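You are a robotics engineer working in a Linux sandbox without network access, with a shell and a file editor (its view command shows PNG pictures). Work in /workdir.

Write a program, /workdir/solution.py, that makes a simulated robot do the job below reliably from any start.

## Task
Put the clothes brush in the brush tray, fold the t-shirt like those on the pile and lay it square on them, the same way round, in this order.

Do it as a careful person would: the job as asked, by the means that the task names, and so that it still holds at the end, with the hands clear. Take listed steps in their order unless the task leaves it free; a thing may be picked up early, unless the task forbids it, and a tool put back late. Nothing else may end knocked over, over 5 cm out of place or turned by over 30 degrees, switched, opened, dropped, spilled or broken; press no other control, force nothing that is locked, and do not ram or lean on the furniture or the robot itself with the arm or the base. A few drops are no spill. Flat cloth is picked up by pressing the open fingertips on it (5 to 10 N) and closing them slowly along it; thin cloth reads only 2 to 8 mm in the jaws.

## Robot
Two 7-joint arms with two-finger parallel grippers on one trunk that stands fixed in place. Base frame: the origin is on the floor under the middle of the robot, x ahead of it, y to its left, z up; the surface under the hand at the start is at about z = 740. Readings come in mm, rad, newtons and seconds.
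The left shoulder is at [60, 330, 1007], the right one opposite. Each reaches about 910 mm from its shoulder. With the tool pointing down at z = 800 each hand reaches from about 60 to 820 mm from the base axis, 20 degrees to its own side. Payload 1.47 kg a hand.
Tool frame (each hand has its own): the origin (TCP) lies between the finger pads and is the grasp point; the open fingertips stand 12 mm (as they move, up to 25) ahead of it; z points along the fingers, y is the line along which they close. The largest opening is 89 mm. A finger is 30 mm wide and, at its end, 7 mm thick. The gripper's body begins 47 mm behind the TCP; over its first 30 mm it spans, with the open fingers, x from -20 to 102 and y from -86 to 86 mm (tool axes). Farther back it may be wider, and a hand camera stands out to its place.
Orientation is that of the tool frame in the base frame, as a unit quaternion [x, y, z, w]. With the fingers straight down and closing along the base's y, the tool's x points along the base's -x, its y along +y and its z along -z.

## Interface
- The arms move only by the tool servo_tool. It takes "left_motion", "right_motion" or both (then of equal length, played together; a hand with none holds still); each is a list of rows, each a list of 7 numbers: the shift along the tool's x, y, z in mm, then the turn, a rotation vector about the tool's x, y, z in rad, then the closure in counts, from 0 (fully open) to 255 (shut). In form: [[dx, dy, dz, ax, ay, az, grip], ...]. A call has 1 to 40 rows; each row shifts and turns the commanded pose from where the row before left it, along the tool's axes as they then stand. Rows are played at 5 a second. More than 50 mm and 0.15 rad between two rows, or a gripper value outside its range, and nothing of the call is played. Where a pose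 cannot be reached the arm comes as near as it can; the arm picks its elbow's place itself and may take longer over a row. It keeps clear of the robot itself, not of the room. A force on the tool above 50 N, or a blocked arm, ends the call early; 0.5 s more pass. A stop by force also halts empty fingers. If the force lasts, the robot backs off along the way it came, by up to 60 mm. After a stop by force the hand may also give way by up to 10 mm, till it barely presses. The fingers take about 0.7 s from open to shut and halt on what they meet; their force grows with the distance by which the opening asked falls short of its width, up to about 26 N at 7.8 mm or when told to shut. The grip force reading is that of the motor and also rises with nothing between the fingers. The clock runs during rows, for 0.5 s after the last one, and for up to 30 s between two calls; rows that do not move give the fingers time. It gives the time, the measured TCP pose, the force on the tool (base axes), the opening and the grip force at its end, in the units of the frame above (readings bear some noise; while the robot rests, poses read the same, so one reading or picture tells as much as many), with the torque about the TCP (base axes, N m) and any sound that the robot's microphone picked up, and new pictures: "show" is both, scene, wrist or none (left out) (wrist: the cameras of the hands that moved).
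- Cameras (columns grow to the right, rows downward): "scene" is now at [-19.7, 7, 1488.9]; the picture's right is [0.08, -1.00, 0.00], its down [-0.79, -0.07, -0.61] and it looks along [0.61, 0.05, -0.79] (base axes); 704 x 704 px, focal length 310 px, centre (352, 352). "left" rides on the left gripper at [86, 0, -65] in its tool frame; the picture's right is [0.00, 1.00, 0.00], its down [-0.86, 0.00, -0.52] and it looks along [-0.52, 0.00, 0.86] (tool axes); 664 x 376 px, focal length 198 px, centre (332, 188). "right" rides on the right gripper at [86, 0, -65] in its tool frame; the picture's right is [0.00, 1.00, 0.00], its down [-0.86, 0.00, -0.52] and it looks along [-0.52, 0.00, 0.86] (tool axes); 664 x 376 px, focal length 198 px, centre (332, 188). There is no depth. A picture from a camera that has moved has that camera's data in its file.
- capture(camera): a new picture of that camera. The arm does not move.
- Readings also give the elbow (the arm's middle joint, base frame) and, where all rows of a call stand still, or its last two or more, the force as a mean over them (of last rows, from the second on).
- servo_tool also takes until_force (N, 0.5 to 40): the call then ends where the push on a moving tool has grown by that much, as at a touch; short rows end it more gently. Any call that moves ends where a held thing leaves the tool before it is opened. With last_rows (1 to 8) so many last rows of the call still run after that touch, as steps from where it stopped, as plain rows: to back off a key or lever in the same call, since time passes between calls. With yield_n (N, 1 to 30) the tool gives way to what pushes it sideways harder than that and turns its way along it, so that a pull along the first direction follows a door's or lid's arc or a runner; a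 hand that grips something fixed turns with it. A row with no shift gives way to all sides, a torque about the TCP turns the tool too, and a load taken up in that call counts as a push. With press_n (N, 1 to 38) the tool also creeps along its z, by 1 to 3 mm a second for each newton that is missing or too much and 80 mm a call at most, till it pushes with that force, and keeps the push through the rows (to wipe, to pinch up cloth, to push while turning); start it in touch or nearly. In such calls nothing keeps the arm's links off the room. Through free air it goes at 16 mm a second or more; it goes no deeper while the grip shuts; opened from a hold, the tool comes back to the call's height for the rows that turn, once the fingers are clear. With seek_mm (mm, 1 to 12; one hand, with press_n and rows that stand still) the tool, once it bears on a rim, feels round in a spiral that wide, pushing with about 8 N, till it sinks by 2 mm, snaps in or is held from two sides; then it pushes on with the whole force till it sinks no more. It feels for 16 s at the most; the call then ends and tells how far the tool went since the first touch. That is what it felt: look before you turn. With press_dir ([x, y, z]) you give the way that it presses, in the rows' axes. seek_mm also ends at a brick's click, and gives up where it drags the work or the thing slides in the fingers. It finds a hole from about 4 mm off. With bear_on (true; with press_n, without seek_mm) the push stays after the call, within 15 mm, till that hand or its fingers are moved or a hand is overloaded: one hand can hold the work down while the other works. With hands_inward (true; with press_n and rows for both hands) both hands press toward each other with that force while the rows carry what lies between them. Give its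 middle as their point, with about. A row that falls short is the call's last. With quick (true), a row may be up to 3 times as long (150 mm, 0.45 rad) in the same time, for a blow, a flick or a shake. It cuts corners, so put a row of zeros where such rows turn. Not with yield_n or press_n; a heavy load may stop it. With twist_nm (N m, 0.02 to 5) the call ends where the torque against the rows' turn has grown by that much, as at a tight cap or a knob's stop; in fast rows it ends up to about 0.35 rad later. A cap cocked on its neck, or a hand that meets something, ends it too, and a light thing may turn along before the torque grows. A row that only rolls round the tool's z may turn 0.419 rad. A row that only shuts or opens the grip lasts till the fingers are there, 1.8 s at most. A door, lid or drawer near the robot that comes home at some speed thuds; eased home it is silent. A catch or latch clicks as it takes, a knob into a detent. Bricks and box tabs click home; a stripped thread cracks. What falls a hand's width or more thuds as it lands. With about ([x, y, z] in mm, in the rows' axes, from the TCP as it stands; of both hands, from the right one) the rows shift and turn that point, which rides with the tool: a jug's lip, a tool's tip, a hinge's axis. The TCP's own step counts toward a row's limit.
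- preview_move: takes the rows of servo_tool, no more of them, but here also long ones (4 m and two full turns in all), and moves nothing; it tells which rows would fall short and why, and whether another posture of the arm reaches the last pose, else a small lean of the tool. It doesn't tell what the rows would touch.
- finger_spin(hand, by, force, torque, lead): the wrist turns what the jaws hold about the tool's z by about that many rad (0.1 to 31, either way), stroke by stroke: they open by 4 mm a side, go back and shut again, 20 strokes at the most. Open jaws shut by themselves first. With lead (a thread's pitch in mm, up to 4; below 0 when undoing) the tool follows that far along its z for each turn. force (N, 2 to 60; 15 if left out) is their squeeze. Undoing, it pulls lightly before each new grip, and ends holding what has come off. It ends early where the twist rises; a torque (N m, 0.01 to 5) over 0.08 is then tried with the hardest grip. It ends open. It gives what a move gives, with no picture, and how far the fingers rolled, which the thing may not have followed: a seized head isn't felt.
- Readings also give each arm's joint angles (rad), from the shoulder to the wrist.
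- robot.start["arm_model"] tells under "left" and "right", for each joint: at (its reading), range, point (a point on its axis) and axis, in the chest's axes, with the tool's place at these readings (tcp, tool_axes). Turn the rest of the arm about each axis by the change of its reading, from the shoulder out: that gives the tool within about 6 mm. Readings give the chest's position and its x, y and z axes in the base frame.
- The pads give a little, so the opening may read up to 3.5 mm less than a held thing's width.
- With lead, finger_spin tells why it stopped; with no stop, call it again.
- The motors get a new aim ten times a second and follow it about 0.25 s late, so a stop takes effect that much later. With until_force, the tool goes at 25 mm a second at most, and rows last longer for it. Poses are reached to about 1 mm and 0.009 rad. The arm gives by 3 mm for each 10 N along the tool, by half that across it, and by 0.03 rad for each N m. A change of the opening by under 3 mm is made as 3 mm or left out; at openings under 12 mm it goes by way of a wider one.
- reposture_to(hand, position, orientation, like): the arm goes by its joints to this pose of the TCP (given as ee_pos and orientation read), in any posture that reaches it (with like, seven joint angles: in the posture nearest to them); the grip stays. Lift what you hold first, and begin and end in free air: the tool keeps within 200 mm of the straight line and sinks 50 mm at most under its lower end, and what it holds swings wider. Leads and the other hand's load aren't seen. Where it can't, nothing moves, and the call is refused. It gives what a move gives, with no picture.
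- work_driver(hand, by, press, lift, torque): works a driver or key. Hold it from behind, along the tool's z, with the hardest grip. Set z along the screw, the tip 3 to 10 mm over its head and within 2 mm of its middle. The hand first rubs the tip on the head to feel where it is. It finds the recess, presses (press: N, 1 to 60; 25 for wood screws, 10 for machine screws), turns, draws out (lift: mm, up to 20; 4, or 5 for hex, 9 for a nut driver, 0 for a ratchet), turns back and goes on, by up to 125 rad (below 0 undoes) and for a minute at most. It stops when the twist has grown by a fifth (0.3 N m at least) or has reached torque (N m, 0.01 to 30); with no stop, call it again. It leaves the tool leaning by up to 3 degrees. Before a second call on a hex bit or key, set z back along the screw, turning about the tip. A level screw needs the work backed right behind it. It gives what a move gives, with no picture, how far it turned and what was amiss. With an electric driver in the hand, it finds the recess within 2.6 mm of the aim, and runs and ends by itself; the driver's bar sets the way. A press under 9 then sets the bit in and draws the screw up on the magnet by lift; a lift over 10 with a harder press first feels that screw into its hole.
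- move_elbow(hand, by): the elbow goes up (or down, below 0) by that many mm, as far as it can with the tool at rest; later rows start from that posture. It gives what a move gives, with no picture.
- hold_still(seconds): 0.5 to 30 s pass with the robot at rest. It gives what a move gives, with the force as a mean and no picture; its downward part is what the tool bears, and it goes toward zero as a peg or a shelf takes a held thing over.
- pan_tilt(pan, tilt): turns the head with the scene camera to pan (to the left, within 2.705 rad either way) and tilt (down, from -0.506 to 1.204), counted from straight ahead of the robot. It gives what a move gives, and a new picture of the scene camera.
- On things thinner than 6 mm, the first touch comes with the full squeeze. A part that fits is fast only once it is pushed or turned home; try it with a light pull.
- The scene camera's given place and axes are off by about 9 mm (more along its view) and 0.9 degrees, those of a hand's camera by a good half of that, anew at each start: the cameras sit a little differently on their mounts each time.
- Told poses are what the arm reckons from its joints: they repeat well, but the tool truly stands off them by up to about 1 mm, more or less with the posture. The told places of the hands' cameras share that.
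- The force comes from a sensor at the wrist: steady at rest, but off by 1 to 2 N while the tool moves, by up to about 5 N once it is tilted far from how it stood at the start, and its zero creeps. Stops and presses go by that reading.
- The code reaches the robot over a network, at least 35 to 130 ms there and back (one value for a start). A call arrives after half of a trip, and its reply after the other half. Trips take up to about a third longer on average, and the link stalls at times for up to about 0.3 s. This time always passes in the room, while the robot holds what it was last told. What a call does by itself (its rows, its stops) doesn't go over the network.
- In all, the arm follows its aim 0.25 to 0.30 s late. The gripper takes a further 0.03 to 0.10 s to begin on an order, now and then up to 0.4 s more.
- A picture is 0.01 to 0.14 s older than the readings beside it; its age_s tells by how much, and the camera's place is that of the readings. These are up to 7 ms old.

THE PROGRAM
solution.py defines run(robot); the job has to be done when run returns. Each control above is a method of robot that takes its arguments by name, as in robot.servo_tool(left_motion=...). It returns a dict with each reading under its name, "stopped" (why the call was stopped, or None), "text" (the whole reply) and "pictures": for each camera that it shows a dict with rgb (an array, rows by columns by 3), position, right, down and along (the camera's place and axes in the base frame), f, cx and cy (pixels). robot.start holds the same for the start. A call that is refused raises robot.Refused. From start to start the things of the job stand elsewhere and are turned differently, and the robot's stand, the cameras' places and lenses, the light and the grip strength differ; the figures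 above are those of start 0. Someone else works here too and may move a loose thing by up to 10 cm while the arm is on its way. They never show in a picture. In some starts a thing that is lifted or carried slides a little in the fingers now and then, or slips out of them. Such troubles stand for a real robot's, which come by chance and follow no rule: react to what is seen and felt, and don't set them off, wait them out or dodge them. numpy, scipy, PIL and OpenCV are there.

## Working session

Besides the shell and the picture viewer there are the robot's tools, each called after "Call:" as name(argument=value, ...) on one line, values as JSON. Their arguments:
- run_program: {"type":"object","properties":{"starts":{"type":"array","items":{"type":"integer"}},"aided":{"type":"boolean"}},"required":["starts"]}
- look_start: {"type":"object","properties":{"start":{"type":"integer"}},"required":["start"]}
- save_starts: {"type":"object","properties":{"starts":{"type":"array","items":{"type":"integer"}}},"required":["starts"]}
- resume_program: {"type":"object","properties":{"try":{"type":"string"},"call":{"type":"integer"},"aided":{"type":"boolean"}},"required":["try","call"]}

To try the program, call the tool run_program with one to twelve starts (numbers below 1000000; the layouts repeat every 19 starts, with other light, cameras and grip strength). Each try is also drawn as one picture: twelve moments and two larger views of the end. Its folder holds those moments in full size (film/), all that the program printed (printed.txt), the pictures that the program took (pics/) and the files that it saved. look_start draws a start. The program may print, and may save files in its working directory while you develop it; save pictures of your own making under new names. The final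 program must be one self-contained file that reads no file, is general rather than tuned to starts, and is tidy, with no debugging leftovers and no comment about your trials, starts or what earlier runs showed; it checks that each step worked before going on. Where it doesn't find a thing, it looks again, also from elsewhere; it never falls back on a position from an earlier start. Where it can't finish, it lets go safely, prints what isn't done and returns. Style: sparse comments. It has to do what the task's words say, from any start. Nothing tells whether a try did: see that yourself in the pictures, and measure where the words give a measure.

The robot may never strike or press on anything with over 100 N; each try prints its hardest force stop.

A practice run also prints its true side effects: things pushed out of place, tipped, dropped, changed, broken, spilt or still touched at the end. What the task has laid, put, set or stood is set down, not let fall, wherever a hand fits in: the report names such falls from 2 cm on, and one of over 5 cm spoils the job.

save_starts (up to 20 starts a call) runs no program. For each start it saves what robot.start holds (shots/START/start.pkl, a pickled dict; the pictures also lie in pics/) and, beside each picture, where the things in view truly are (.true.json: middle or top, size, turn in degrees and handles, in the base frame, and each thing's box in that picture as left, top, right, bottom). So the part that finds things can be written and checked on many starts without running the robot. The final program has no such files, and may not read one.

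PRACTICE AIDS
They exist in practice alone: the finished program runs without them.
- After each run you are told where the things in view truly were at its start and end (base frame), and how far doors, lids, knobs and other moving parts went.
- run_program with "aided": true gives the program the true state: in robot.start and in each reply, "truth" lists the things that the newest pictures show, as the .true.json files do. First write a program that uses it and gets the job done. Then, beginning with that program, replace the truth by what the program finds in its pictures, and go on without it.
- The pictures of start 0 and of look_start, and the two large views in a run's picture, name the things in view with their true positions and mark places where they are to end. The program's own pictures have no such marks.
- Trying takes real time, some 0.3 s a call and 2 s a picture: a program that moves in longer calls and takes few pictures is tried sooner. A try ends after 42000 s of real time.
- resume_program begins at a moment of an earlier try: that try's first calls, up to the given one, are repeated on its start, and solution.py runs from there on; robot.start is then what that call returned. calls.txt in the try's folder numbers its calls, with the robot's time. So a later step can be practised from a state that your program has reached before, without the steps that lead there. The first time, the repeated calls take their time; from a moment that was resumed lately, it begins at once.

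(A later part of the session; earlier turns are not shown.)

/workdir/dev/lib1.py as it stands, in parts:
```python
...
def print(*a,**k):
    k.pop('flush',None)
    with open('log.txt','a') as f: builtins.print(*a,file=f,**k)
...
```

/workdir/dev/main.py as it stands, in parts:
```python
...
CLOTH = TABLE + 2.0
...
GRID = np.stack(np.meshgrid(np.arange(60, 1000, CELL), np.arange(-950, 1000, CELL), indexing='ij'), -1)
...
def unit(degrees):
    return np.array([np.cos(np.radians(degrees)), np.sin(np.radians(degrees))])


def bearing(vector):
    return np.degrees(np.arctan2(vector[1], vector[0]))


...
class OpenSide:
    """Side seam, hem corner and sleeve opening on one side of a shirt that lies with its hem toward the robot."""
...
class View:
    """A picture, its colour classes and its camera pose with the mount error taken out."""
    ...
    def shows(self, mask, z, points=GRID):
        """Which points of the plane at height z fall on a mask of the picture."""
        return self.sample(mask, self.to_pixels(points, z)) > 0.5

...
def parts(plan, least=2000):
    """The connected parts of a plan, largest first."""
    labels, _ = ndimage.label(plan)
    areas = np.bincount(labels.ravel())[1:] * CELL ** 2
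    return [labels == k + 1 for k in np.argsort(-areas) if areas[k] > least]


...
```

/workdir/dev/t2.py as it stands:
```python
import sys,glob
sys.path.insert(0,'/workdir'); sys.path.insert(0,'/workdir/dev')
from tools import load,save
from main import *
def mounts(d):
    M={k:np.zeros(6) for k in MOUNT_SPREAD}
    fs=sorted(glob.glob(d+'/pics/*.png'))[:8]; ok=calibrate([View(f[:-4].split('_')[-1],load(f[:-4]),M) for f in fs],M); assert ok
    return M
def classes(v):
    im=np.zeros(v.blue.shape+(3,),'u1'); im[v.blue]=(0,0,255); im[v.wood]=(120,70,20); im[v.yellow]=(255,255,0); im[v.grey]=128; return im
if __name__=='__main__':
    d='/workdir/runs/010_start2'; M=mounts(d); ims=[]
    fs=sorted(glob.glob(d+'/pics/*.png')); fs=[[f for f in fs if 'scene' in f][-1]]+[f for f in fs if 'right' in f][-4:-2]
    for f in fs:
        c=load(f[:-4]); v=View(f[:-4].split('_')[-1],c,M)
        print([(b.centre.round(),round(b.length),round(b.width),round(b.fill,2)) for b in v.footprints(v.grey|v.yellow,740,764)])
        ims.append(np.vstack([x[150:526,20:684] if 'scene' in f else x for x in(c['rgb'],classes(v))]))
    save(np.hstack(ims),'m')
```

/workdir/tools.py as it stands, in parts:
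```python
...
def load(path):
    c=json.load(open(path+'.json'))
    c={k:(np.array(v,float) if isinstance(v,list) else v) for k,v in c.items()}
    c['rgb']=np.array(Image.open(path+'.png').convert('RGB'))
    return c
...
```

```bash
cd /workdir; cat -n dev/main.py | sed -n 420,840p
```

```text
   420	        self.mounts = {camera: np.zeros(6) for camera in MOUNT_SPREAD}
   421	        self.pile = self.pile_top = None
   422	
   423	    def view(self, camera):
   424	        return View(camera, self.robot.capture(camera=camera)['pictures'][camera], self.mounts)
   425	
   426	    def look(self, stations):
   427	        ways = {}
   428	        for hand, (place, z, heading, lean) in stations.items():
   429	            axes = pointing(heading, lean, heading)
   430	            ways[hand] = (np.r_[place, z] - axes @ CAMERA_PLACE, axes, OPEN)
   431	        self.arms.move(ways, hold=1)
   432	        return [self.view(hand) for hand in stations]
   433	
   434	    def search(self, finder, name):
   435	        """Looks with the head camera, then from one lookout after another."""
   436	        self.arms.park()
   437	        found = finder(self.view('scene'))
   438	        for stations in LOOKOUTS:
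   439	            found = found or next(filter(None, map(finder, self.look(stations))), None)
   440	        if not found:
   441	            raise Stuck(f'the {name} was not found')
   442	        return found
   443	
   444	    def survey(self):
   445	        views = [View(camera, picture, self.mounts) for camera, picture in self.robot.start['pictures'].items()]
   446	        self.arms.home()
   447	        for lookouts in (LOOKOUTS[:2], LOOKOUTS[2:], LOOKOUTS[:2]):
   448	            for stations in lookouts:
   449	                views += self.look(stations)
   450	            self.arms.park()
   451	            views.append(self.view('scene'))
   452	            if calibrate(views, self.mounts):
   453	                return
   454	            views = views[-5:]
   455	        raise Stuck('the cameras do not agree on where the shirt lies')
   456	
   457	    # ---- brush
   458	
   459	    def stow_brush(self):
   460	        doubted = None
   461	        for _ in range(8):
   462	            tray, brush = self.search(find_tray, 'tray'), self.search(find_brush, 'brush')
   463	            if tray.covers(np.array([brush.at(-brush.length / 2 + 8), brush.at(brush.length / 2 - 8)]), -4).all():
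   464	                return
   465	            hand = 'right' if from_shoulder('right', brush.centre)[0] < 790 and brush.centre[1] < 150 else 'left'
   466	            self.arms.park()
   467	            if self.take_brush(hand, brush):
   468	                if hand == 'left':
   469	                    self.hand_brush_over(hand)
   470	                elif not self.put_in_tray(tray, doubted is not None and tray.agrees(doubted)):
   471	                    doubted = tray
   472	            self.arms.move({hand: (None, None, 62)}, hold=1)
   473	            self.arms.rise(900)
   474	        raise Stuck('the brush would not stay in the fingers or in the tray')
   475	
   476	    def take_brush(self, hand, brush):
   477	        arms = self.arms
   478	        heading = 0.6 * from_shoulder(hand, brush.centre)[1] + 15 * SIDE[hand]
   479	        for height in (900, 830, 830, 830):
   480	            heading = wrap(brush.yaw, heading, 180)
   481	            axes = pointing(heading, *reach_lean(hand, brush.centre))
   482	            arms.move({hand: ([*brush.centre, height], axes, OPEN)}, hold=1)
   483	            before, brush = brush, find_brush(self.view(hand))
   484	            if not brush:
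   485	                return False
   486	            if height < 900 and brush.agrees(before):
   487	                break
   488	        else:
   489	            return False
   490	        axes = pointing(wrap(brush.yaw, heading, 180), *reach_lean(hand, brush.centre))
   491	        arms.move({hand: ([*brush.centre, 815], axes, 75)})
   492	        arms.move({hand: ([*brush.centre, BRUSH_GRIP], axes)}, step=5, until_force=6)
   493	        if arms.place(hand)[2] > BRUSH_GRIP + 12:
   494	            return False
   495	        arms.move({hand: (None, None, SHUT)})
   496	        return 25 < arms.width(hand) < 52 and abs(self.brush_offset(hand, brush.length)) < 30
   497	
   498	    def brush_offset(self, hand, length=140):
   499	        """How far the held brush's middle is ahead of the fingers, judged by the end below the camera."""
   500	        view, place = self.view(hand), self.arms.place(hand)
   501	        steps = np.arange(20, 120)
   502	        line = place + steps[:, None] * unit(bearing(self.arms.axes(hand)[:, 0])) @ np.eye(2, 3)
   503	        return 20 + view.shows(view.yellow, place[2] - 6, line[:, :2]).sum() - length / 2
   504	
   505	    def carry_brush(self, hand, point, axes, clearance):
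   506	        """Keeps the brush low, so that a slip is only a short drop."""
   507	        z = BRUSH_GRIP + clearance
   508	        self.arms.move({hand: [([*self.arms.place(hand)[:2], z],), ([*point, z], axes)]}, step=25, hold=1)
   509	        return self.arms.width(hand) > 20 and np.linalg.norm(self.arms.place(hand)[:2] - point) < 6
   510	
   511	    def set_brush_down(self, hand):
   512	        if self.arms.width(hand) > 20:
   513	            self.arms.move({hand: ([*self.arms.place(hand)[:2], BRUSH_GRIP - 8],)}, step=4, until_force=3)
   514	
   515	    def hand_brush_over(self, hand, clearance=24):
   516	        """Sets the brush down where both hands reach it."""
   517	        self.carry_brush(hand, HANDOVER, pointing(), clearance)
   518	        self.set_brush_down(hand)
   519	
   520	    def put_in_tray(self, tray, trusted):
   521	        """Tells False if the tray was no longer in its place."""
   522	        heading = wrap(tray.yaw, -90, 180)
   523	        axes = pointing(heading, *reach_lean('right', tray.centre))
   524	        if self.carry_brush('right', tray.centre + 18 * unit(heading), axes, 44):
   525	            if not (trusted or tray_below(self.view('right'), tray, heading)):
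   526	                self.hand_brush_over('right', 44)
   527	                return False
   528	            offset = np.clip(self.brush_offset('right'), -30, 30)
   529	            self.carry_brush('right', tray.centre - offset * unit(heading), axes, 44)
   530	        self.set_brush_down('right')
   531	        return True
   532	
   533	    # ---- measuring cloth
   534	
   535	    def measure_pile(self):
   536	        for offset in (0, 40, -40):
   537	            rough = self.search(find_pile, 'pile')
   538	            self.arms.park()
   539	            scene = self.view('scene')
   540	            above, = self.look({'right': (rough.centre + [0, offset - 20], 1180, -90, 15)})
   541	            pile = find_pile(above)
   542	            if pile:
   543	                other = scene if find_pile(scene) else self.look({'right': (pile.centre + [0, 120], 1180, -90, 25)})[0]
   544	                if find_pile(other):
   545	                    self.pile_top = print_height([above, other])
   546	                    self.pile = find_pile(above, self.pile_top - 5) or pile
   547	                    if abs(self.pile.yaw) > 25:
   548	                        raise Stuck('the pile lies a way round that the arms cannot match')
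   549	                    return
   550	        raise Stuck('the pile could not be measured')
   551	
   552	    def shirt_in(self, view, z):
   553	        found = parts(view.shows(view.blue, z) & ~self.pile.covers(GRID, 15), 50000)
   554	        return GRID[found[0]] if found else None
   555	
   556	    def shirt(self, z=CLOTH):
   557	        def finder(view):
   558	            points = self.shirt_in(view, z)
   559	            return None if points is None else Box(points)
   560	        return self.search(finder, 'shirt').points
   561	
   562	    # ---- handling cloth
   563	
   564	    def pinch(self, spots, opening, depth, z, force=6, level=False):
   565	        """Takes cloth edges (place, outward, axes), the inner finger pressing on the cloth and staying put.
   566	
   567	        Gives the points that are held, or None if an edge is no longer where it was.
   568	        """
   569	        arms, held = self.arms, {}
   570	
   571	        def stand(hand, offset, height):
   572	            edge, outward, axes = spots[hand]
   573	            return tcp_for([*edge + outward * (offset + opening / 2 - depth), z + height], axes, opening), axes, opening
   574	
   575	        for attempt in range(3):
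   576	            hands = [hand for hand in spots if hand not in held]
   577	            for hand in hands:
   578	                arms.must({hand: stand(hand, 0, 45)}, hold=1)
   579	            offsets = [edge_offset(self.view(hand), *spots[hand][:2], z + 2) for hand in hands]
   580	            if None in offsets:
   581	                break
   582	            offsets = dict(zip(hands, np.full(len(hands), np.mean(offsets)) if level else offsets))
   583	            arms.must({hand: [stand(hand, offsets[hand], 30), stand(hand, offsets[hand], -0.5)] for hand in hands}, step=15)
   584	            arms.move({hand: (arms.place(hand) - np.r_[spots[hand][1], 0] * (opening / 2 - 3), None, SHUT)
   585	                       for hand in hands}, rows=6, hold=3, press_n=force + 1.5 * attempt)
   586	            for hand in hands:
   587	                if arms.holds(hand):
   588	                    held[hand] = spots[hand][0] + spots[hand][1] * (offsets[hand] - depth)
   589	                else:
   590	                    arms.move({hand: (arms.place(hand) + [0, 0, 30], None, opening)})
   591	            if len(held) == len(spots):
   592	                return held
   593	        if held:
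   594	            self.release({hand: spots[hand][1] for hand in held})
   595	        return None
   596	
   597	    def carry(self, ways, **options):
   598	        self.arms.must(ways, **options)
   599	        if not all(self.arms.holds(hand) for hand in ways):
   600	            raise Stuck('the shirt slipped out of the fingers')
   601	
   602	    def release(self, outward, opening=45, sweep=35, dip=2):
   603	        """Opens, strokes the pinched edge flat with the inner finger and lifts off."""
   604	        arms, ways = self.arms, {}
   605	        for hand, direction in outward.items():
   606	            place, out = arms.place(hand), np.r_[direction, 0]
   607	            ways[hand] = [(place + out * (opening / 2 - 4) - [0, 0, dip], None, opening),
   608	                          (place + out * (opening / 2 + sweep),)]
   609	        arms.move(ways, rows=3)
   610	        if not arms.shift(outward, [0, 0, 70]):
   611	            for hand, direction in outward.items():
   612	                arms.shift([hand], np.r_[-30 * direction, 60])
   613	
   614	    # ---- folding
   615	
   616	    def fold_sides(self):
   617	        points = self.shirt()
   618	        right, left = OpenSide(points, -1), OpenSide(points, 1)
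   619	        if not (right.has_sleeve and left.has_sleeve and abs(right.yaw) < 20):
   620	            raise Stuck('the shirt does not lie flat with its hem toward the robot')
   621	        half = (right.corner - left.corner) @ right.out / 2
   622	        # The first fold also draws the shirt toward the middle, where both hands reach its other side.
   623	        middle = max(20, self.pile.points[:, 1].max() + 178)
   624	        for side in (-1, 1):
   625	            for _ in range(3):
   626	                marks = OpenSide(points, side)
   627	                if not marks.has_sleeve:
   628	                    break
   629	                self.fold_side(marks, side, half, min(0, middle - marks.corner[1] - half) if side < 0 else 0)
   630	                points = self.shirt()
   631	            if OpenSide(points, side).has_sleeve:
   632	                raise Stuck('a side of the shirt could not be folded in')
   633	
   634	    def fold_side(self, marks, side, half, drift):
   635	        arms = self.arms
   636	        far, near = ('left', 'right') if side > 0 else ('right', 'left')
   637	        slant = wrap(bearing(marks.cuff_out) - bearing(marks.out))
   638	        arms.must({far: ([450, 330 * side, 950], pointing()), near: ([400, -250 * side, 950], pointing())})
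   639	        held = self.pinch({far: (marks.cuff, marks.cuff_out, pointing(marks.yaw + slant, 12, marks.yaw + slant)),
   640	                           near: (marks.corner + 35 * marks.along, marks.out, pointing(marks.yaw))}, 60, 32, CLOTH)
   641	        if not held:
   642	            return
   643	        # The fold tapers toward the hem, so that the lower half will hide behind the upper one.
   644	        at_shoulder = self.pile.width / 2 + 8
   645	        start = marks.corner + marks.out * (at_shoulder - 16 - half)
   646	        out = unit(bearing(marks.out) + side * np.degrees(16 / marks.length))
   647	        drag, angles = np.array([0, drift]), np.linspace(0, np.pi, 11)[1:]
   648	        if drift < -5:
   649	            self.carry({hand: [(tcp_for([*held[hand] + 5 * out, CLOTH + 50], arms.axes(hand)),),
   650	                               (tcp_for([*held[hand] + drag - 20 * out, CLOTH + 70], arms.axes(hand)),)]
   651	                        for hand in held}, step=30)
   652	            angles = angles[3:]
   653	        ways = {hand: [] for hand in held}
   654	        for angle in angles:
   655	            sin, cos, done = np.sin(angle), np.cos(angle), angle / np.pi
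   656	            for hand in held:
   657	                radius = (held[hand] - start) @ out
   658	                z = CLOTH + 0.9 * (radius + 7) * (0.55 * sin + 0.45 * (1 - abs(cos))) + 14 * done
   659	                axes = pointing(marks.yaw)
   660	                if hand == far:
   661	                    heading = marks.yaw + slant * cos
   662	                    axes = pointing(heading, 12 + 15 * sin + 18 * done * (side < 0), heading)
   663	                    z += 2 * done * (side > 0)
   664	                ways[hand].append((tcp_for([*held[hand] + drag - out * radius * (1 - cos), z], axes), axes))
   665	        self.carry(ways)
   666	        self.release({far: marks.cuff_out - 2 * (marks.cuff_out @ out) * out, near: -out})
   667	        arms.move({near: (arms.place(near) + [30, -250 * side, 30],), far: (arms.place(far) + [-60, 40 * side, 60],)})
   668	
   669	    def fold_hem(self):
   670	        for _ in range(3):
   671	            strip = garment_box(self.shirt(CLOTH + 3), 0)
   672	            if strip.length < 1.5 * self.pile.length:
   673	                break
   674	            if abs(strip.width - self.pile.width) > 60:
   675	                raise Stuck('the shirt is not folded to the width of the pile')
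   676	            self.bring_hem_up(strip)
   677	        package = garment_box(self.shirt(CLOTH + 8), 0)
   678	        if abs(package.length - self.pile.length) > 60:
   679	            raise Stuck('the shirt is not folded to the length of the pile')
   680	        return package
   681	
   682	    def bring_hem_up(self, strip):
   683	        arms, depth = self.arms, 32
   684	        hem, neck = strip.ends(0)
   685	        right, left = strip.sides([hem + 40, hem + 60]).mean(1)
   686	        offsets = {'left': left - 20, 'right': right + 20}
   687	        arms.must({hand: ([330, strip.centre[1] + 200 * side, 950], pointing(80 * side)) for hand, side in SIDE.items()})
   688	        held = self.pinch({hand: (strip.at(hem, offsets[hand]), -strip.along, pointing(strip.yaw + 90 * side))
   689	                           for hand, side in SIDE.items()}, 55, depth, CLOTH + 3, level=True)
   690	        if not held:
   691	            return
   692	        # Lifting the hem draws the collar end within reach.
   693	        self.carry({hand: (tcp_for([*held[hand] + 10 * strip.along + 2 * side * strip.left, CLOTH + 320], arms.axes(hand)),)
   694	                    for hand, side in SIDE.items()}, step=35, hold=1)
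   695	        gap = np.clip(2 * (self.pile.length - 9) - (neck - hem), 15, 80)
   696	        end = self.collar_end(strip, hem) - strip.along * (gap + depth)
   697	        radius = (neck - hem - gap) / 2 - depth
   698	        ways = {hand: [] for hand in SIDE}
   699	        for angle in np.linspace(np.pi / 2, np.pi, 6):
   700	            z = CLOTH + 0.95 * radius * (0.45 * np.sin(angle) + 0.55 * (1 + np.cos(angle))) + 22 * angle / np.pi
   701	            for hand, side in SIDE.items():
   702	                point = end - strip.along * radius * (1 + np.cos(angle)) + strip.left * side * ((left - right) / 2 - 18)
   703	                ways[hand].append((tcp_for([*point, z], arms.axes(hand)),))
   704	        self.carry(ways, step=40)
   705	        self.release({hand: strip.along for hand in SIDE})
   706	
   707	    def collar_end(self, strip, hem):
   708	        """The middle of the neckline, seen while the hem is held up."""
   709	        u, v = strip.local(GRID)
   710	        beyond = (u > hem + 300) & (abs(v) < strip.width / 2 + 30)
   711	        for camera in ('left', 'right', 'scene'):
   712	            view = self.view(camera)
   713	            found = parts(view.shows(view.blue, CLOTH + 3) & beyond, 15000)
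   714	            if found:
   715	                end = Box(GRID[found[0]], strip.yaw)
   716	                right, left = end.sides(end.length / 2 - np.array([60, 75, 90])).mean(1)
   717	                if abs(left - right - strip.width) < 40:
   718	                    return end.at(end.ends((left + right) / 2)[1], (left + right) / 2)
   719	        raise Stuck('the collar was not seen')
   720	
   721	    # ---- onto the pile
   722	
   723	    def turn_package(self, package):
   724	        """Slides the folded shirt round under the fingertips, so that its fold faces away from the robot."""
   725	        arms, opening, angle = self.arms, 60, 150 - package.yaw
   726	        goal = np.array([440, max(80, self.pile.points[:, 1].max() + 260)])
   727	        spots = {'left': (75, 45, -90), 'right': (-135, -45, -70)}
   728	        lean = reach_lean('left', package.at(75, 45))[0]
   729	
   730	        def stand(hand, done, z):
   731	            u, v, heading = spots[hand]
   732	            yaw = package.yaw + angle * done
   733	            point = package.centre + (goal - package.centre) * min(1, 2.5 * done) + u * unit(yaw) + v * unit(yaw + 90)
   734	            axes = pointing(yaw + heading, lean * max(0, 1 - 3 * done) * (hand == 'left'))
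   735	            return tcp_for([*point, z + abs(axes[2, 1]) * opening / 2], axes, opening), axes, opening
   736	
   737	        arms.must({hand: stand(hand, 0, TABLE + 70) for hand in SIDE})
   738	        arms.must({hand: stand(hand, 0, TABLE + 10) for hand in SIDE}, step=18)
   739	        arms.move({hand: (None,) for hand in SIDE}, rows=3, press_n=4)
   740	        z = {hand: arms.place(hand)[2] - stand(hand, 0, 0)[0][2] for hand in SIDE}
   741	        arms.move({hand: [stand(hand, done, z[hand]) for done in np.linspace(0, 1, 24)[1:]] for hand in SIDE}, press_n=4)
   742	        arms.shift(SIDE, [0, 0, 90])
   743	
   744	    def measure_package(self):
   745	        package = garment_box(self.shirt(CLOTH + 12), 150)
   746	        above, = self.look({'right': (package.at(-70), 1150, package.yaw - 180, 15)})
   747	        points = self.shirt_in(above, CLOTH + 12)
   748	        package = package if points is None else garment_box(points, package.yaw)
   749	        if abs(package.yaw - 150) > 25 or abs(package.length - self.pile.length) > 60:
   750	            raise Stuck('the folded shirt did not turn as one piece')
   751	        return package
   752	
   753	    def take_package(self):
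   754	        for _ in range(3):
   755	            package = self.measure_package()
   756	            outward, half = package.yaw - 180, package.width / 2 - 28
   757	            fold = np.mean([package.ends(side * half)[0] for side in (1, -1)])
   758	            self.arms.must({'left': ([*package.at(fold, -half - 70), 900], pointing(outward - 80)),
   759	                            'right': ([*package.at(fold, half + 50), 900], pointing(outward - 80))})
   760	            held = self.pinch({hand: (package.at(fold, -side * half), -package.along, across_edge(outward))
   761	                               for hand, side in SIDE.items()}, 55, 31, CLOTH + 6, force=7, level=True)
   762	            if held:
   763	                return package, (held['left'] + held['right']) / 2, half
   764	        raise Stuck('the folded shirt could not be picked up')
   765	
   766	    def lay_on_pile(self, package, grip, half):
   767	        """Hangs the shirt by its fold, lands the collar on the pile's and lays the rest toward the robot, front up."""
   768	        pile, outward = self.pile, package.yaw - 180
   769	        hang = package.length - 5
   770	        high, low = self.pile_top + hang + 13, self.pile_top + 32
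   771	        landing, last = pile.at(package.length / 2 - 18), pile.at(13 - package.length / 2)
   772	        stretch = np.clip((from_shoulder('left', landing + half * pile.left)[0] - 620) / 180, 0.3, 1)
   773	
   774	        def ways(stations):
   775	            result = {hand: [] for hand in SIDE}
   776	            for point, z, yaw, far, near in stations:
   777	                axes = {'left': across_edge(yaw, 50 * stretch * far - 10 * near, -25 * stretch * far),
   778	                        'right': across_edge(yaw, 25 * stretch * far - 20 * near)}
   779	                for hand, side in SIDE.items():
   780	                    tip = np.r_[point + side * half * unit(yaw + 90), z]
   781	                    result[hand].append((tip + [0, 0, 10] - 15 * axes[hand][:, 2], axes[hand]))
   782	            return result
   783	
   784	        raised = grip + package.along * hang / 2
   785	        self.carry(ways([(grip + package.along * hang / 4, CLOTH + 0.45 * hang, outward, 0, 0),
   786	                         (raised, CLOTH + 0.9 * hang, outward, 0, 0), (raised, high, outward, 0, 0)]), step=35)
   787	        self.carry(ways([(raised + (landing - raised) * f, high, outward + (pile.yaw - outward) * min(1, 1.25 * f), f, 0)
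   788	                         for f in np.linspace(0, 1, 17)[1:]]), hold=3)
   789	        self.carry(ways([(last + (landing - last) * f, low + (high - low) * f ** 1.15, pile.yaw, f, 1 - f)
   790	                         for f in np.linspace(1, 0, 15)[1:]]))
   791	        self.release({hand: -pile.along for hand in SIDE}, opening=30, sweep=18, dip=0)
   792	        self.arms.move({'left': (self.arms.place('left') + [120, 150, 100],),
   793	                        'right': (self.arms.place('right') + [120, 0, 100],)})
   794	        self.arms.move({'left': ([400, 330, 1000], pointing()), 'right': ([420, -400, 1000], pointing(-60))})
   795	
   796	    def check_pile(self):
   797	        self.arms.home()
   798	        above, = self.look({'right': (self.pile.centre + [0, -20], 1180, -90, 15)})
   799	        laid = find_pile(above, self.pile_top + 24)
   800	        self.arms.park()
   801	        if not laid or abs(wrap(laid.yaw - self.pile.yaw)) > 8:
   802	            raise Stuck('the shirt does not lie square on the pile with its front up')
   803	        u, v = self.pile.local(laid.points)
   804	        beyond = np.r_[np.array([u.max(), -u.min()]) - self.pile.length / 2,
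   805	                       np.array([v.max(), -v.min()]) - self.pile.width / 2]
   806	        print('Edges beyond those of the pile (collar, fold, left, right): %.0f, %.0f, %.0f, %.0f mm' % tuple(beyond))
   807	        if np.abs(beyond).max() > 25:
   808	            raise Stuck('the shirt lies off the edges of the pile')
   809	
   810	    def fold_shirt(self):
   811	        self.measure_pile()
   812	        self.fold_sides()
   813	        self.turn_package(self.fold_hem())
   814	
   815	    def stack_shirt(self):
   816	        self.measure_pile()
   817	        self.arms.home()
   818	        self.lay_on_pile(*self.take_package())
   819	        self.check_pile()
   820	
   821	
   822	def run(robot):
   823	    job = Job(robot)
   824	    steps = [('find the things', job.survey), ('put the brush in the tray', job.stow_brush),
   825	             ('fold the shirt', job.fold_shirt), ('lay the shirt on the pile', job.stack_shirt)]
   826	    for k, (_, step) in enumerate(steps):
   827	        try:
   828	            step()
   829	        except (Stuck, robot.Refused) as trouble:
   830	            print(f'Stopped: {trouble}. Not done: {", ".join(name for name, _ in steps[k:])}.')
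   831	            job.arms.let_go()
   832	            return
   833	    print('Done: the brush is in the tray and the folded shirt lies on the pile.')
```

```bash
cd /workdir/dev; cat mk.py; cat proxy.py; cat f1.py; cat d1.py
```

```text
import sys
src=open('/workdir/dev/main.py').read(); assert "'''" not in src
open('/workdir/solution.py','w').write("SRC=r'''"+src+"'''\n"+open('/workdir/dev/proxy.py').read()+open('/workdir/dev/'+sys.argv[1]).read())
import time,sys,traceback
import numpy as np
STARTS= {309.9: 0, 287.7: 1, 346.1: 2, 361.0: 3, 336.2: 4, 341.5: 5, 295.0: 6, 361.1: 7, 315.6: 8, 358.1: 9, 346.9: 10, 343.0: 11, 302.1: 12, 309.7: 13, 279.0: 14, 301.6: 15, 338.1: 16, 316.1: 17, 365.5: 18}
def log(*a):
    with open('log.txt','a') as f: print(*a,file=f)
class Proxy:
    def __init__(s,r): s.r=r; s.start=r.start; s.Refused=r.Refused; s.n=0; s.t0=time.time()
    def __getattr__(s,name):
        def call(**k):
            s.n+=1; fr=sys._getframe(1); st=[]
            while fr and len(st)<6:
                if fr.f_code.co_name not in('move','must','run','<module>','<dictcomp>','<listcomp>','carry','shift'): st.append(fr.f_code.co_name)
                fr=fr.f_back
            try: o=getattr(s.r,name)(**k)
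            except s.Refused as e: log(s.n,name,'REFUSED',e); raise
            hs=[h for h in('left','right') if h+'_motion' in k or k.get('hand')==h]
            log(f"#{s.n} [{time.time()-s.t0:.0f}s clk {o.get('clock')}] {name} {k.get('camera','')} {'<'.join(st[:3])}",*[f"\n    {h} p={o[h+'_ee_pos']} F={o[h+'_wrist_force']} w={o[h+'_grip_width']} q={np.round(o[h+'_joint angles'],2).tolist()} el={np.round(o[h+'_elbow']).tolist()}" for h in hs])
            extra=[l for l in o['text'].split('\n') if not l.startswith(('left_','right_','clock','chest','head','stops so far')) and 'joints allow' not in l]
            if extra and name!='capture': log('    TEXT',extra)
            for t in o.get('truth',[]):
                if k.get('camera')=='scene' and ('shirt' in t['name']): log('    TRUTH',{a:b for a,b in t.items() if a!='box'})
            return o
        return call
def build(subs=()):
    src=SRC
    for a,b in subs:
        assert a in src,a
        src=src.replace(a,b)
    G={'__name__':'job','log':log}; exec(src,G); return G
LOW="self.pile_top + 32"; SW="opening=30, sweep=18"
A=[];B=[(LOW,"self.pile_top + 26"),(SW,"opening=30, sweep=24")];C=[(LOW,"self.pile_top + 39"),(SW,"opening=30, sweep=24")]
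VAR={0:A,1:A,2:A,3:A,4:B,6:B,5:B,14:B,7:C,10:C,8:C,16:C}
def run(robot):
    S=STARTS[round(robot.start['pictures']['scene']['f'],1)]; G=build(VAR[S]); G['run'](Proxy(robot))
L="50 * stretch * far - 10 * near, -25 * stretch * far"; R="25 * stretch * far - 20 * near"
A=[];B=[(L,"50 * stretch * far - 20 * near, -25 * stretch * far - 12 * near")];C=[(L,"50 * stretch * far - 20 * near, -25 * stretch * far + 12 * near")]
VAR={0:A,1:A,2:A,3:A,4:B,6:B,5:B,14:B,7:C,10:C,8:C,18:A}
def run(robot):
    S=STARTS[round(robot.start['pictures']['scene']['f'],1)]; G=build(VAR[S]); Job=G['Job']
    class Dry(Job):
        def measure_package(s):
            c=np.array([450,max(80,s.pile.points[:,1].max()+260)]); b=G['Box'](np.array([[0,0],[360,278.]]),0); b.yaw=146.5; b.along,b.left=G['unit'](146.5),G['unit'](236.5); b.centre=c; b.ends=lambda v:(-178,160)
            s.shirt(); s.look({'right': (b.at(-70), 1150, b.yaw - 180, 15)}); return b
        def pinch(s,spots,opening,depth,z,**k):
            for h,(e,o,R) in spots.items(): s.arms.must({h:(G['tcp_for']([*e-o*depth,z+25],R),R,0)})
            return {h:e-o*depth for h,(e,o,R) in spots.items()}
        def carry(s,ways,**k): s.arms.move(ways,**k)
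    j=Dry(Proxy(robot)); j.survey(); j.stow_brush(); j.measure_pile(); log('PILE',j.pile.centre,j.pile.yaw,j.pile.length,j.pile.width,j.pile_top)
    j.arms.home(); j.lay_on_pile(*j.take_package()); j.check_pile()
```

```bash
cd /workdir/dev; cat g1.py; cat final.py; cat inter.py; cat hem.py; cat pw.py; cat tw.py
```

```text
import sys,glob,json
sys.path.insert(0,'/workdir'); sys.path.insert(0,'/workdir/dev')
from t2 import *
d='/workdir/runs/012_start1'; M=mounts(d)
v=View('scene',load(d+'/pics/069_scene'),M)
pts=GRID[parts(v.shows(v.blue,CLOTH),50000)[0]]
m=OpenSide(pts,-1); print(m.corner,m.cuff,bearing(m.cuff_out),m.length)
t=find_tray(v); print(t.centre,t.yaw,t.length,t.width)
rel=pts-[0,120]
S=1.5
tiles=[]
for s in range(19):
    th={t['name']:t for t in json.load(open(f'/workdir/shots/{s}/pics/000_scene.true.json'))['things'][::-1]}
    yc=th['blue t-shirt']['centre'][1]; tr=th['brush tray']; pl=th['folded blue t-shirt']
    im=np.full((300,300,3),200,'u1')
    def px(p): return np.c_[(-(p[:,1])-200)/1.0,(850-p[:,0])/1.0].astype(np.int32)
    q=px(rel); ok=(q>=0).all(1)&(q<299).all(1)
    for dx in(0,1):
        for dy in (0,1): im[q[ok,1]+dy,q[ok,0]+dx]=(60,90,220)
    def rect(c,yaw,L,W): 
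        a,b=unit(yaw),unit(yaw+90); return np.array([c+a*L/2*i+b*W/2*j for i,j in((1,1),(1,-1),(-1,-1),(-1,1))])
    T=rect(np.array(tr['top'][:2])-[0,yc],tr['yaw'],200,120)
    cv2.fillPoly(im,[px(T)],(80,80,80))
    cv2.fillPoly(im,[px(rect(np.array(pl['centre'][:2])-[0,yc],pl['yaw'],286,372))],(20,40,140))
    c=m.cuff-[0,120]
    cv2.fillPoly(im,[px(rect(c+m.cuff_out*33,bearing(m.cuff_out),10,30))],(255,0,0))
    cv2.fillPoly(im,[px(rect(c-m.cuff_out*37,bearing(m.cuff_out),10,30))],(255,0,0))
    dist=min(-cv2.pointPolygonTest(T.astype('f4'),tuple(map(float,p)),True) for p in rel[rel[:,1]<-300])
    cv2.putText(im,f'{s} gap {dist:.0f}',(5,20),0,.6,(0,0,0),2); im[-1]=0; im[:,-1]=0
    tiles.append(im)
tiles.append(tiles[0]*0)
save(np.vstack([np.hstack(tiles[i:i+5]) for i in range(0,20,5)]),'m')
import sys,glob,os
sys.path.insert(0,'/workdir'); sys.path.insert(0,'/workdir/dev')
from t2 import *
def rect(v,rgb,c,yaw,z,L=480,W=400,s=1.0):
    u=np.arange(L/2,-L/2,-s); w=np.arange(W/2,-W/2,-s)
    P=c+u[:,None,None]*unit(yaw)+w[None,:,None]*unit(yaw+90)
    px=v.to_pixels(P,z).astype('f4')
    return cv2.remap(rgb,px[...,0],px[...,1],cv2.INTER_CUBIC)
if __name__=='__main__':
    run=sys.argv[1]; tiles=[]
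    for s in sys.argv[2:]:
        d=f'/workdir/runs/{run}_start{s}'; M=mounts(d)
        fs=sorted(glob.glob(d+'/pics/*right.png'))[1:]
        cands=[f for f in fs if load(f[:-4])['position'][2]>1170 and load(f[:-4])['position'][1]<-200]
        c0,c1=load(cands[0][:-4]),load(cands[-1][:-4])
        v0,v1=View('right',c0,M),View('right',c1,M)
        p=find_pile(v0,766)
        im=rect(v1,c1['rgb'],p.centre,p.yaw,float(os.environ.get('z',790)))
        for m,col in((0,(255,0,0)),(15,(255,255,0))):
            cv2.rectangle(im,(int(200-p.width/2-m),int(240-p.length/2-m)),(int(200+p.width/2+m),int(240+p.length/2+m)),col,1)
        cv2.putText(im,f'{s} {p.length:.0f}x{p.width:.0f} {p.centre.round()}',(5,15),0,.5,(255,255,255),1)
        tiles.append(im)
    n=4
    while len(tiles)%n: tiles.append(tiles[0]*0)
    save(np.vstack([np.hstack(tiles[i:i+n]) for i in range(0,len(tiles),n)]),'m')
from final import *
import re
def named(d):
    """picture files keyed by the program stage, from the log order"""
    caps=[l for l in open(d+'/log.txt') if ' capture ' in l]
    fs=sorted(glob.glob(d+'/pics/*.png'))[3:]
    assert len(caps)==len(fs),(len(caps),len(fs))
    return list(zip([c.split('capture')[1].strip() for c in caps],fs))
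def bright(im): return np.clip((im.astype('f4')-30)*(230/(np.percentile(im[...,2],85)-30)),0,255).astype('u1')
if __name__=='__main__':
    run=sys.argv[1]; cols=[]
    for s in sys.argv[2:]:
        d=f'/workdir/runs/{run}_start{s}'; M=mounts(d); N=named(d)
        sh=[f for n,f in N if n.startswith('scene') and 'shirt' in n.split('<')[2:3]]
        strip,pack=sh[-4],sh[-2]
        above=[f for n,f in N if 'measure_package' in n and n.startswith('right')][-1]
        col=[]
        for f,cam,z,L,yaw in((strip,'scene',745,740,0),(pack,'scene',750,420,0),(above,'right',754,420,150)):
            c=load(f[:-4]); v=View(cam,c,M); pts=GRID[parts(v.shows(v.blue,z)&(GRID[...,1]>-135),50000)[0]]; b=garment_box(pts,yaw)
            im=bright(rect(v,c['rgb'],b.centre,b.yaw,z,L,340,1.0))
            for x in(170-142,170+142): cv2.line(im,(x,0),(x,L),(255,0,0),1)
            cv2.putText(im,f'{s} {b.length:.0f}x{b.width:.0f}',(5,15),0,.5,(255,255,255),1); col.append(im)
        cols.append(np.vstack(col))
    save(np.hstack(cols),'m')
import sys,re,glob,ast
import numpy as np
for d in sorted(glob.glob(f'/workdir/runs/{sys.argv[1]}_start*')):
    L=open(d+'/log.txt').read().split('\n#'); T=None; out=None; done=False
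    for b in L:
        m=re.search(r"TRUTH (\{'name': 'blue t-shirt.*)",b)
        if m:
            t=ast.literal_eval(m.group(1))
            if out and not done:
                oc=t['own_corners']; print(out,'| after',oc[0][:2],oc[1][:2],'flop R %.0f L %.0f'%(T['own_corners'][0][1]-oc[0][1]+t['neck'][1]-T['neck'][1],oc[1][1]-T['own_corners'][1][1]-t['neck'][1]+T['neck'][1]),'end y',endy, 'neck',t['neck'][:2]); done=True
            T=t
        ws={w[0]:(eval(w[1]),float(w[2])) for w in re.findall(r'(left|right) p=(\[[^\]]*\]) F=\[[^\]]*\] w=([\d.]+)',b)}
        if 'pinch<bring' in b and len(ws)==2 and ws['left'][1]<30:
            C=np.array(T['corners']); C=C[np.argsort(C[:,0])][:2]; r,l=sorted(C[:,1]); oc=T['own_corners']
            out=f"{d.split('start')[1]:>3} hemx {C[:,0]} R inset {ws['right'][0][1]-r:.0f} flap {oc[0][1]-r:.0f} w {ws['right'][1]} | L inset {l-ws['left'][0][1]:.0f} flap {l-oc[1][1]:.0f} w {ws['left'][1]} x {ws['left'][0][0]} y {ws['right'][0][1]},{ws['left'][0][1]}"
        if 'servo_tool  bring_hem_up' in b and len(ws)==2: endy=(ws['right'][0][1],ws['left'][0][1])
import sys,re,glob
for d in sorted(glob.glob(f'/workdir/runs/{sys.argv[1]}_start*')):
    L=open(d+'/log.txt').read().split('\n#'); out=[]
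    for b in L:
        if 'servo_tool  pinch<' in b:
            ws=re.findall(r'(left|right) p=\[([^\]]*)\] F=\[([^\]]*)\] w=([\d.]+)',b)
            if any(float(w[3])<30 for w in ws): out.append(b.split('pinch<')[1][:4]+' '+' '.join(f"{w[0][0]}{w[3]}/{w[2].split(',')[2].strip()}N/z{float(w[1].split(',')[2]):.0f}" for w in ws))
    print(d.split('start')[1].rjust(3),' | '.join(out))
import sys,re,glob,ast
import numpy as np
for d in sorted(glob.glob(f'/workdir/runs/{sys.argv[1]}_start*')):
    L=open(d+'/log.txt').read().split('\n#'); out=[]
    for b in L:
        ws={w[0]:(np.array(eval(w[1])),eval(w[2]),float(w[3])) for w in re.findall(r'(left|right) p=(\[[^\]]*\]) F=(\[[^\]]*\]) w=([\d.]+)',b)}
        if ('pinch<take_p' in b or 'lay_on_pile' in b) and len(ws)==2 and ws['left'][2]<20: out.append(f"{ws['left'][2]}/{ws['right'][2]} (Fz {ws['left'][1][2]},{ws['right'][1][2]})")
    print(d.split('start')[1].rjust(3),' -> '.join(out))
```

```bash
cd /workdir/dev; cat > g2.py <<'EOF'
import sys,glob,json
sys.path.insert(0,'/workdir'); sys.path.insert(0,'/workdir/dev')
from t2 import *
d='/workdir/runs/012_start1'; M=mounts(d)
v=View('scene',load(d+'/pics/069_scene'),M)
pts=GRID[parts(v.shows(v.blue,CLOTH),50000)[0]]
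m=OpenSide(pts,-1); print(m.corner,m.cuff,bearing(m.cuff_out),m.length)
a=unit(bearing(m.cuff_out)-90)
print('along',a)
for s in range(19):
    th={t['name']:t for t in json.load(open(f'/workdir/shots/{s}/pics/000_scene.true.json'))['things'][::-1]}
    yc=th['blue t-shirt']['centre'][1]; tr=th['brush tray']
    def rect(c,yaw,L,W): 
        a,b=unit(yaw),unit(yaw+90); return np.array([c+a*L/2*i+b*W/2*j for i,j in((1,1),(1,-1),(-1,-1),(-1,1))])
    T=rect(np.array(tr['top'][:2])-[0,yc],tr['yaw'],200,120)
    out=[]
    for sl in (32,40,50,65,80):
        c=m.cuff-[0,120]+a*(sl-32)
        F=rect(c+m.cuff_out*(6+10+4),bearing(m.cuff_out),8,30)
        out.append(min(-cv2.pointPolygonTest(T.astype('f4'),tuple(map(float,p)),True) for p in F))
    print(s,np.round(out))
EOF
python g2.py; python final.py 012 0 4 5 14 7 10 8 16
```

```text
[ 198. -126.] [ 706.5958494 -237.4769092] -121.08750532347995 698.0
along [-0.85637971  0.51634659]
0 [ 80.  85.  92. 102. 112.]
1 [ 6. 11. 17. 26. 35.]
2 [ 6.  9. 17. 31. 46.]
3 [14. 21. 31. 44. 58.]
4 [58. 63. 68. 77. 86.]
5 [50. 55. 62. 71. 81.]
6 [36. 42. 51. 63. 76.]
7 [32. 36. 42. 49. 57.]
8 [ 69.  77.  87. 102. 117.]
9 [42. 47. 55. 67. 81.]
10 [25. 30. 36. 46. 55.]
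11 [ 6. 12. 19. 30. 40.]
12 [ 75.  81.  88.  99. 110.]
13 [67. 72. 78. 87. 96.]
14 [46. 53. 62. 76. 91.]
15 [40. 45. 52. 63. 73.]
16 [ 82.  87.  93. 102. 111.]
17 [ 80.  86.  92. 102. 111.]
18 [68. 70. 74. 83. 93.]
```

View /workdir/view/m.png

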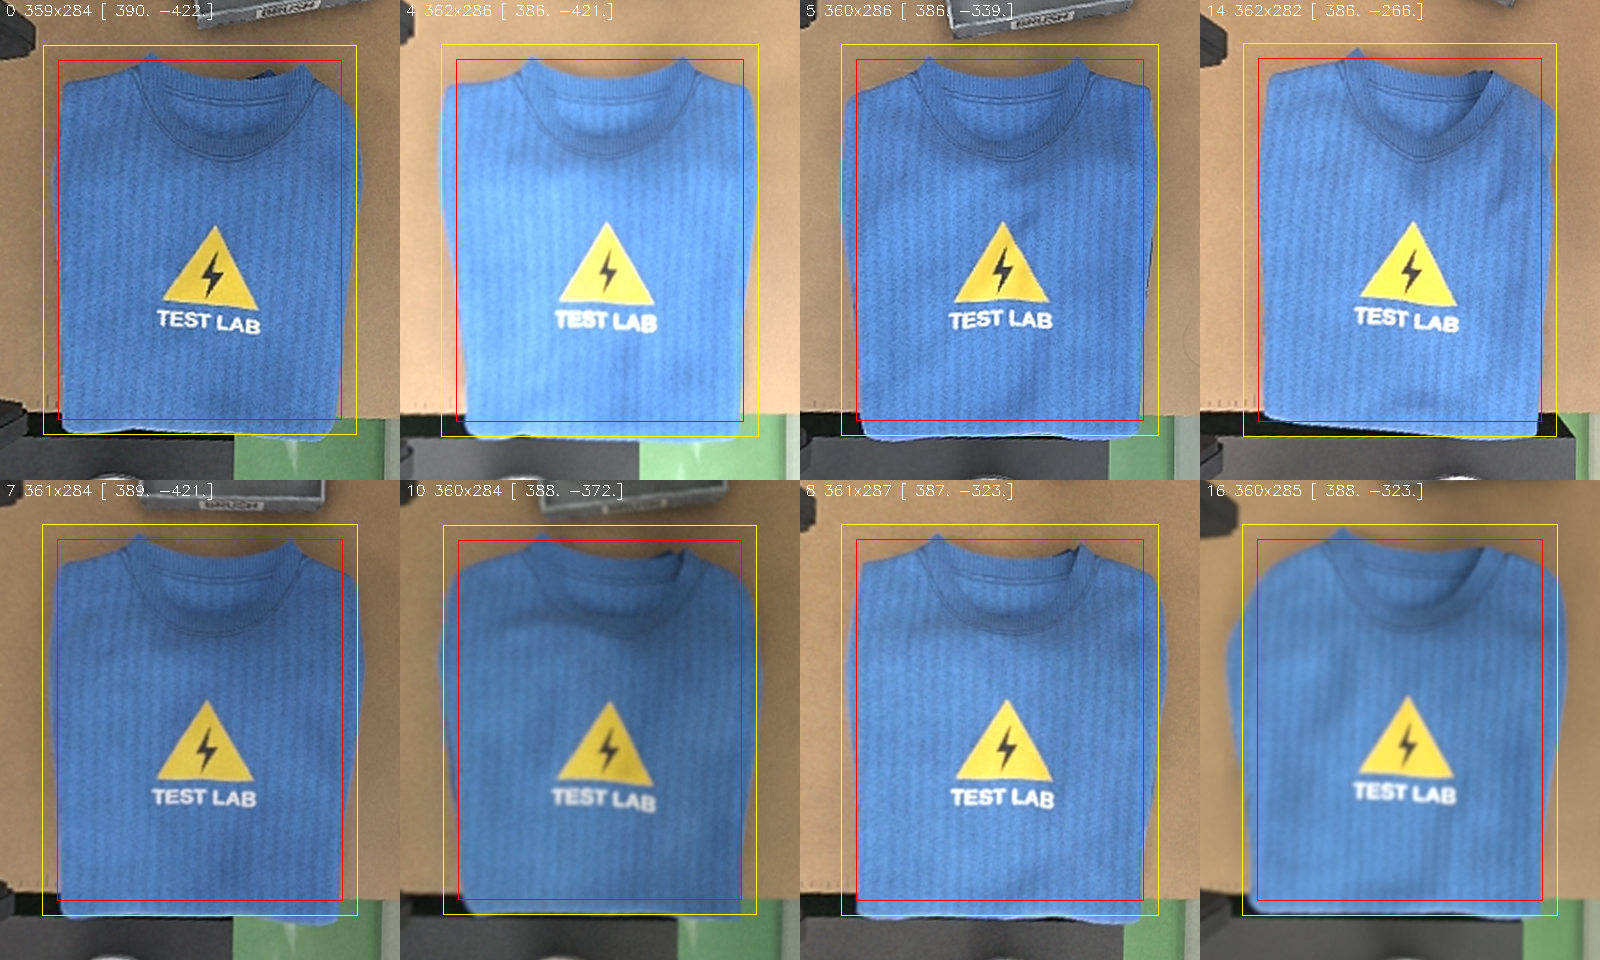

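```bash
cd /workdir/dev; python pw.py 012; python pw.py 009; python tw.py 012; python tw.py 009; python hem.py 012
```

```text
  0 fold l4.3/5.3N/z768 r3.6/6.0N/z771 | fold l4.0/5.5N/z770 r4.3/5.3N/z768 | brin l4.3/4.4N/z770 r4.9/6.9N/z769 | take l6.8/6.6N/z775 r7.6/6.5N/z775
  1 fold l4.3/4.7N/z767 r0.0/6.1N/z769 | fold r7.6/8.2N/z772 | fold l3.6/6.0N/z770 r4.3/5.4N/z768 | brin l4.3/6.2N/z769 r4.0/6.8N/z769 | take l6.8/7.2N/z774 r7.9/6.3N/z774
 10 fold l4.4/7.0N/z767 r4.0/5.8N/z769 | fold l3.2/6.9N/z769 r4.4/6.2N/z767 | brin l4.0/5.3N/z769 r4.0/4.5N/z769 | take l6.0/7.6N/z774 r7.2/6.9N/z774
 14 fold l4.4/6.4N/z767 r3.7/6.5N/z769 | fold l3.7/6.5N/z769 r4.4/5.9N/z767 | brin l4.8/6.0N/z769 r4.4/6.4N/z768 | take l6.5/7.0N/z774 r6.5/7.3N/z774
 16 fold l4.4/5.9N/z767 r2.8/6.4N/z769 | fold l3.6/6.1N/z770 r4.4/6.3N/z767 | brin l4.4/6.7N/z770 r6.4/6.9N/z769 | take l7.6/7.6N/z774 r7.6/6.4N/z774
  2 fold l4.3/5.9N/z767 r23.5/5.6N/z769
  3 fold l4.3/6.5N/z767 r3.6/6.8N/z769
  4 fold l4.3/5.9N/z767 r3.5/6.8N/z769 | fold l3.5/6.1N/z769 r4.3/7.0N/z767 | brin l4.1/6.3N/z769 r5.1/8.1N/z769 | take l6.5/6.5N/z774 r7.6/7.5N/z773
  5 fold l4.3/5.8N/z767 r3.6/6.7N/z769 | fold l3.6/5.9N/z769 r4.3/6.1N/z767 | brin l3.2/6.5N/z769 r4.7/4.7N/z769 | take l6.5/7.1N/z773 r7.6/6.1N/z773
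  6 fold l4.4/5.3N/z767 r2.0/6.0N/z769
  7 fold l4.4/7.2N/z767 r3.7/5.0N/z770 | fold l3.7/6.0N/z769 r4.4/5.6N/z768 | brin l4.4/6.9N/z769 r4.4/7.3N/z769 | take l6.8/7.0N/z775 r7.1/6.9N/z774
  8 fold l4.5/5.7N/z767 r4.5/6.1N/z770 | fold l4.5/6.1N/z769 r4.9/5.3N/z767 | brin l3.5/5.9N/z769 r6.3/6.8N/z769 | take l6.3/7.2N/z773 r7.3/6.5N/z775
  0 
  1 
 12 
 14 
 18 
  2 
  3 
  4 
  5 
  6 
  7 
  9 
  0 6.8/7.6 (Fz 6.6,6.5) -> 5.2/7.2 (Fz -0.5,-0.9) -> 4.3/6.8 (Fz -1.0,-1.1) -> 4.0/6.8 (Fz 1.4,0.5)
  1 6.8/7.9 (Fz 7.2,6.3) -> 4.8/7.9 (Fz -0.9,-1.0) -> 4.3/7.6 (Fz 0.7,-1.3) -> 4.0/7.2 (Fz 0.6,0.9)
 10 6.0/7.2 (Fz 7.6,6.9) -> 4.8/6.8 (Fz -0.9,-0.6) -> 4.0/6.0 (Fz -1.2,-0.4) -> 3.6/5.2 (Fz 0.2,0.1)
 14 6.5/6.5 (Fz 7.0,7.3) -> 4.4/6.1 (Fz -0.8,-0.3) -> 4.1/5.1 (Fz -1.6,-0.5) -> 3.7/5.1 (Fz 1.2,2.0)
 16 7.6/7.6 (Fz 7.6,6.4) -> 5.2/7.2 (Fz -0.3,-1.3) -> 3.2/6.8 (Fz -0.2,-1.1) -> 2.8/6.0 (Fz 0.9,-0.3)
  2 
  3 
  4 6.5/7.6 (Fz 6.5,7.5) -> 6.5/7.6 (Fz -0.4,-0.9) -> 4.3/7.3 (Fz -0.6,-0.3) -> 3.5/6.5 (Fz 1.8,0.1)
  5 6.5/7.6 (Fz 7.1,6.1) -> 5.0/6.8 (Fz -0.9,-0.5) -> 4.7/6.5 (Fz -0.6,-0.3) -> 4.3/6.1 (Fz 1.8,1.4)
  6 
  7 6.8/7.1 (Fz 7.0,6.9) -> 4.8/6.8 (Fz -0.6,-0.8) -> 4.1/6.8 (Fz -1.2,-0.5) -> 3.1/6.5 (Fz 0.3,0.6)
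  8 6.3/7.3 (Fz 7.2,6.5) -> 4.5/6.3 (Fz -0.8,-0.7) -> 3.8/5.9 (Fz -2.0,-0.8) -> 3.5/4.9 (Fz 0.8,-0.2)
  0 
  1 
 12 
 14 
 18 
  2 
  3 
  4 
  5 
  6 
  7 
  9 
  0 hemx [192. 195.] R inset 18 flap 97 w 4.9 | L inset 23 flap 117 w 4.3 x 224.0 y -74.8,139.2 | after [673.0, -9.0] [645.0, 137.0] flop R 17 L 88 end y (-79.7, 140.2) neck [707.0, 36.0]
  1 hemx [188. 191.] R inset 18 flap 97 w 4.0 | L inset 18 flap 104 w 4.3 x 218.9 y -75.0,140.0 | after [691.0, -19.0] [684.0, 112.0] flop R 23 L 58 end y (-87.4, 133.1) neck [776.0, 26.0]
 10 hemx [193. 197.] R inset 20 flap 100 w 4.0 | L inset 16 flap 102 w 4.0 x 225.7 y -76.6,135.9 | after [677.0, -12.0] [658.0, 101.0] flop R 12 L 54 end y (-89.8, 124.2) neck [707.0, 18.0]
 14 hemx [192. 195.] R inset 19 flap 99 w 4.4 | L inset 21 flap 113 w 4.8 x 221.9 y -43.1,173.3 | after [683.0, 20.0] [676.0, 101.0] flop R 21 L 16 end y (-50.5, 169.1) neck [710.0, 65.0]
 16 hemx [192. 193.] R inset 19 flap 99 w 6.4 | L inset 16 flap 102 w 4.4 x 221.9 y -80.8,141.8 | after [676.0, -12.0] [652.0, 126.0] flop R 9 L 72 end y (-91.2, 138.3) neck [704.0, 31.0]
  4 hemx [192. 193.] R inset 18 flap 98 w 5.1 | L inset 22 flap 113 w 4.1 x 221.3 y -76.5,138.3 | after [681.0, -16.0] [642.0, 144.0] flop R 16 L 100 end y (-87.0, 134.5) neck [706.0, 30.0]
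  5 hemx [192. 196.] R inset 17 flap 99 w 4.7 | L inset 21 flap 106 w 3.2 x 224.6 y -80.8,137.4 | after [673.0, -15.0] [651.0, 87.0] flop R 13 L 38 end y (-92.6, 127.8) neck [708.0, 22.0]
  7 hemx [193. 196.] R inset 19 flap 98 w 4.4 | L inset 22 flap 116 w 4.4 x 224.5 y -73.2,141.3 | after [676.0, -4.0] [632.0, 136.0] flop R 12 L 87 end y (-81.9, 141.9) neck [706.0, 33.0]
  8 hemx [192. 195.] R inset 22 flap 99 w 6.3 | L inset 16 flap 103 w 3.5 x 223.3 y -79.2,142.1 | after [674.0, -16.0] [670.0, 68.0] flop R 15 L 12 end y (-88.4, 137.3) neck [704.0, 28.0]
```

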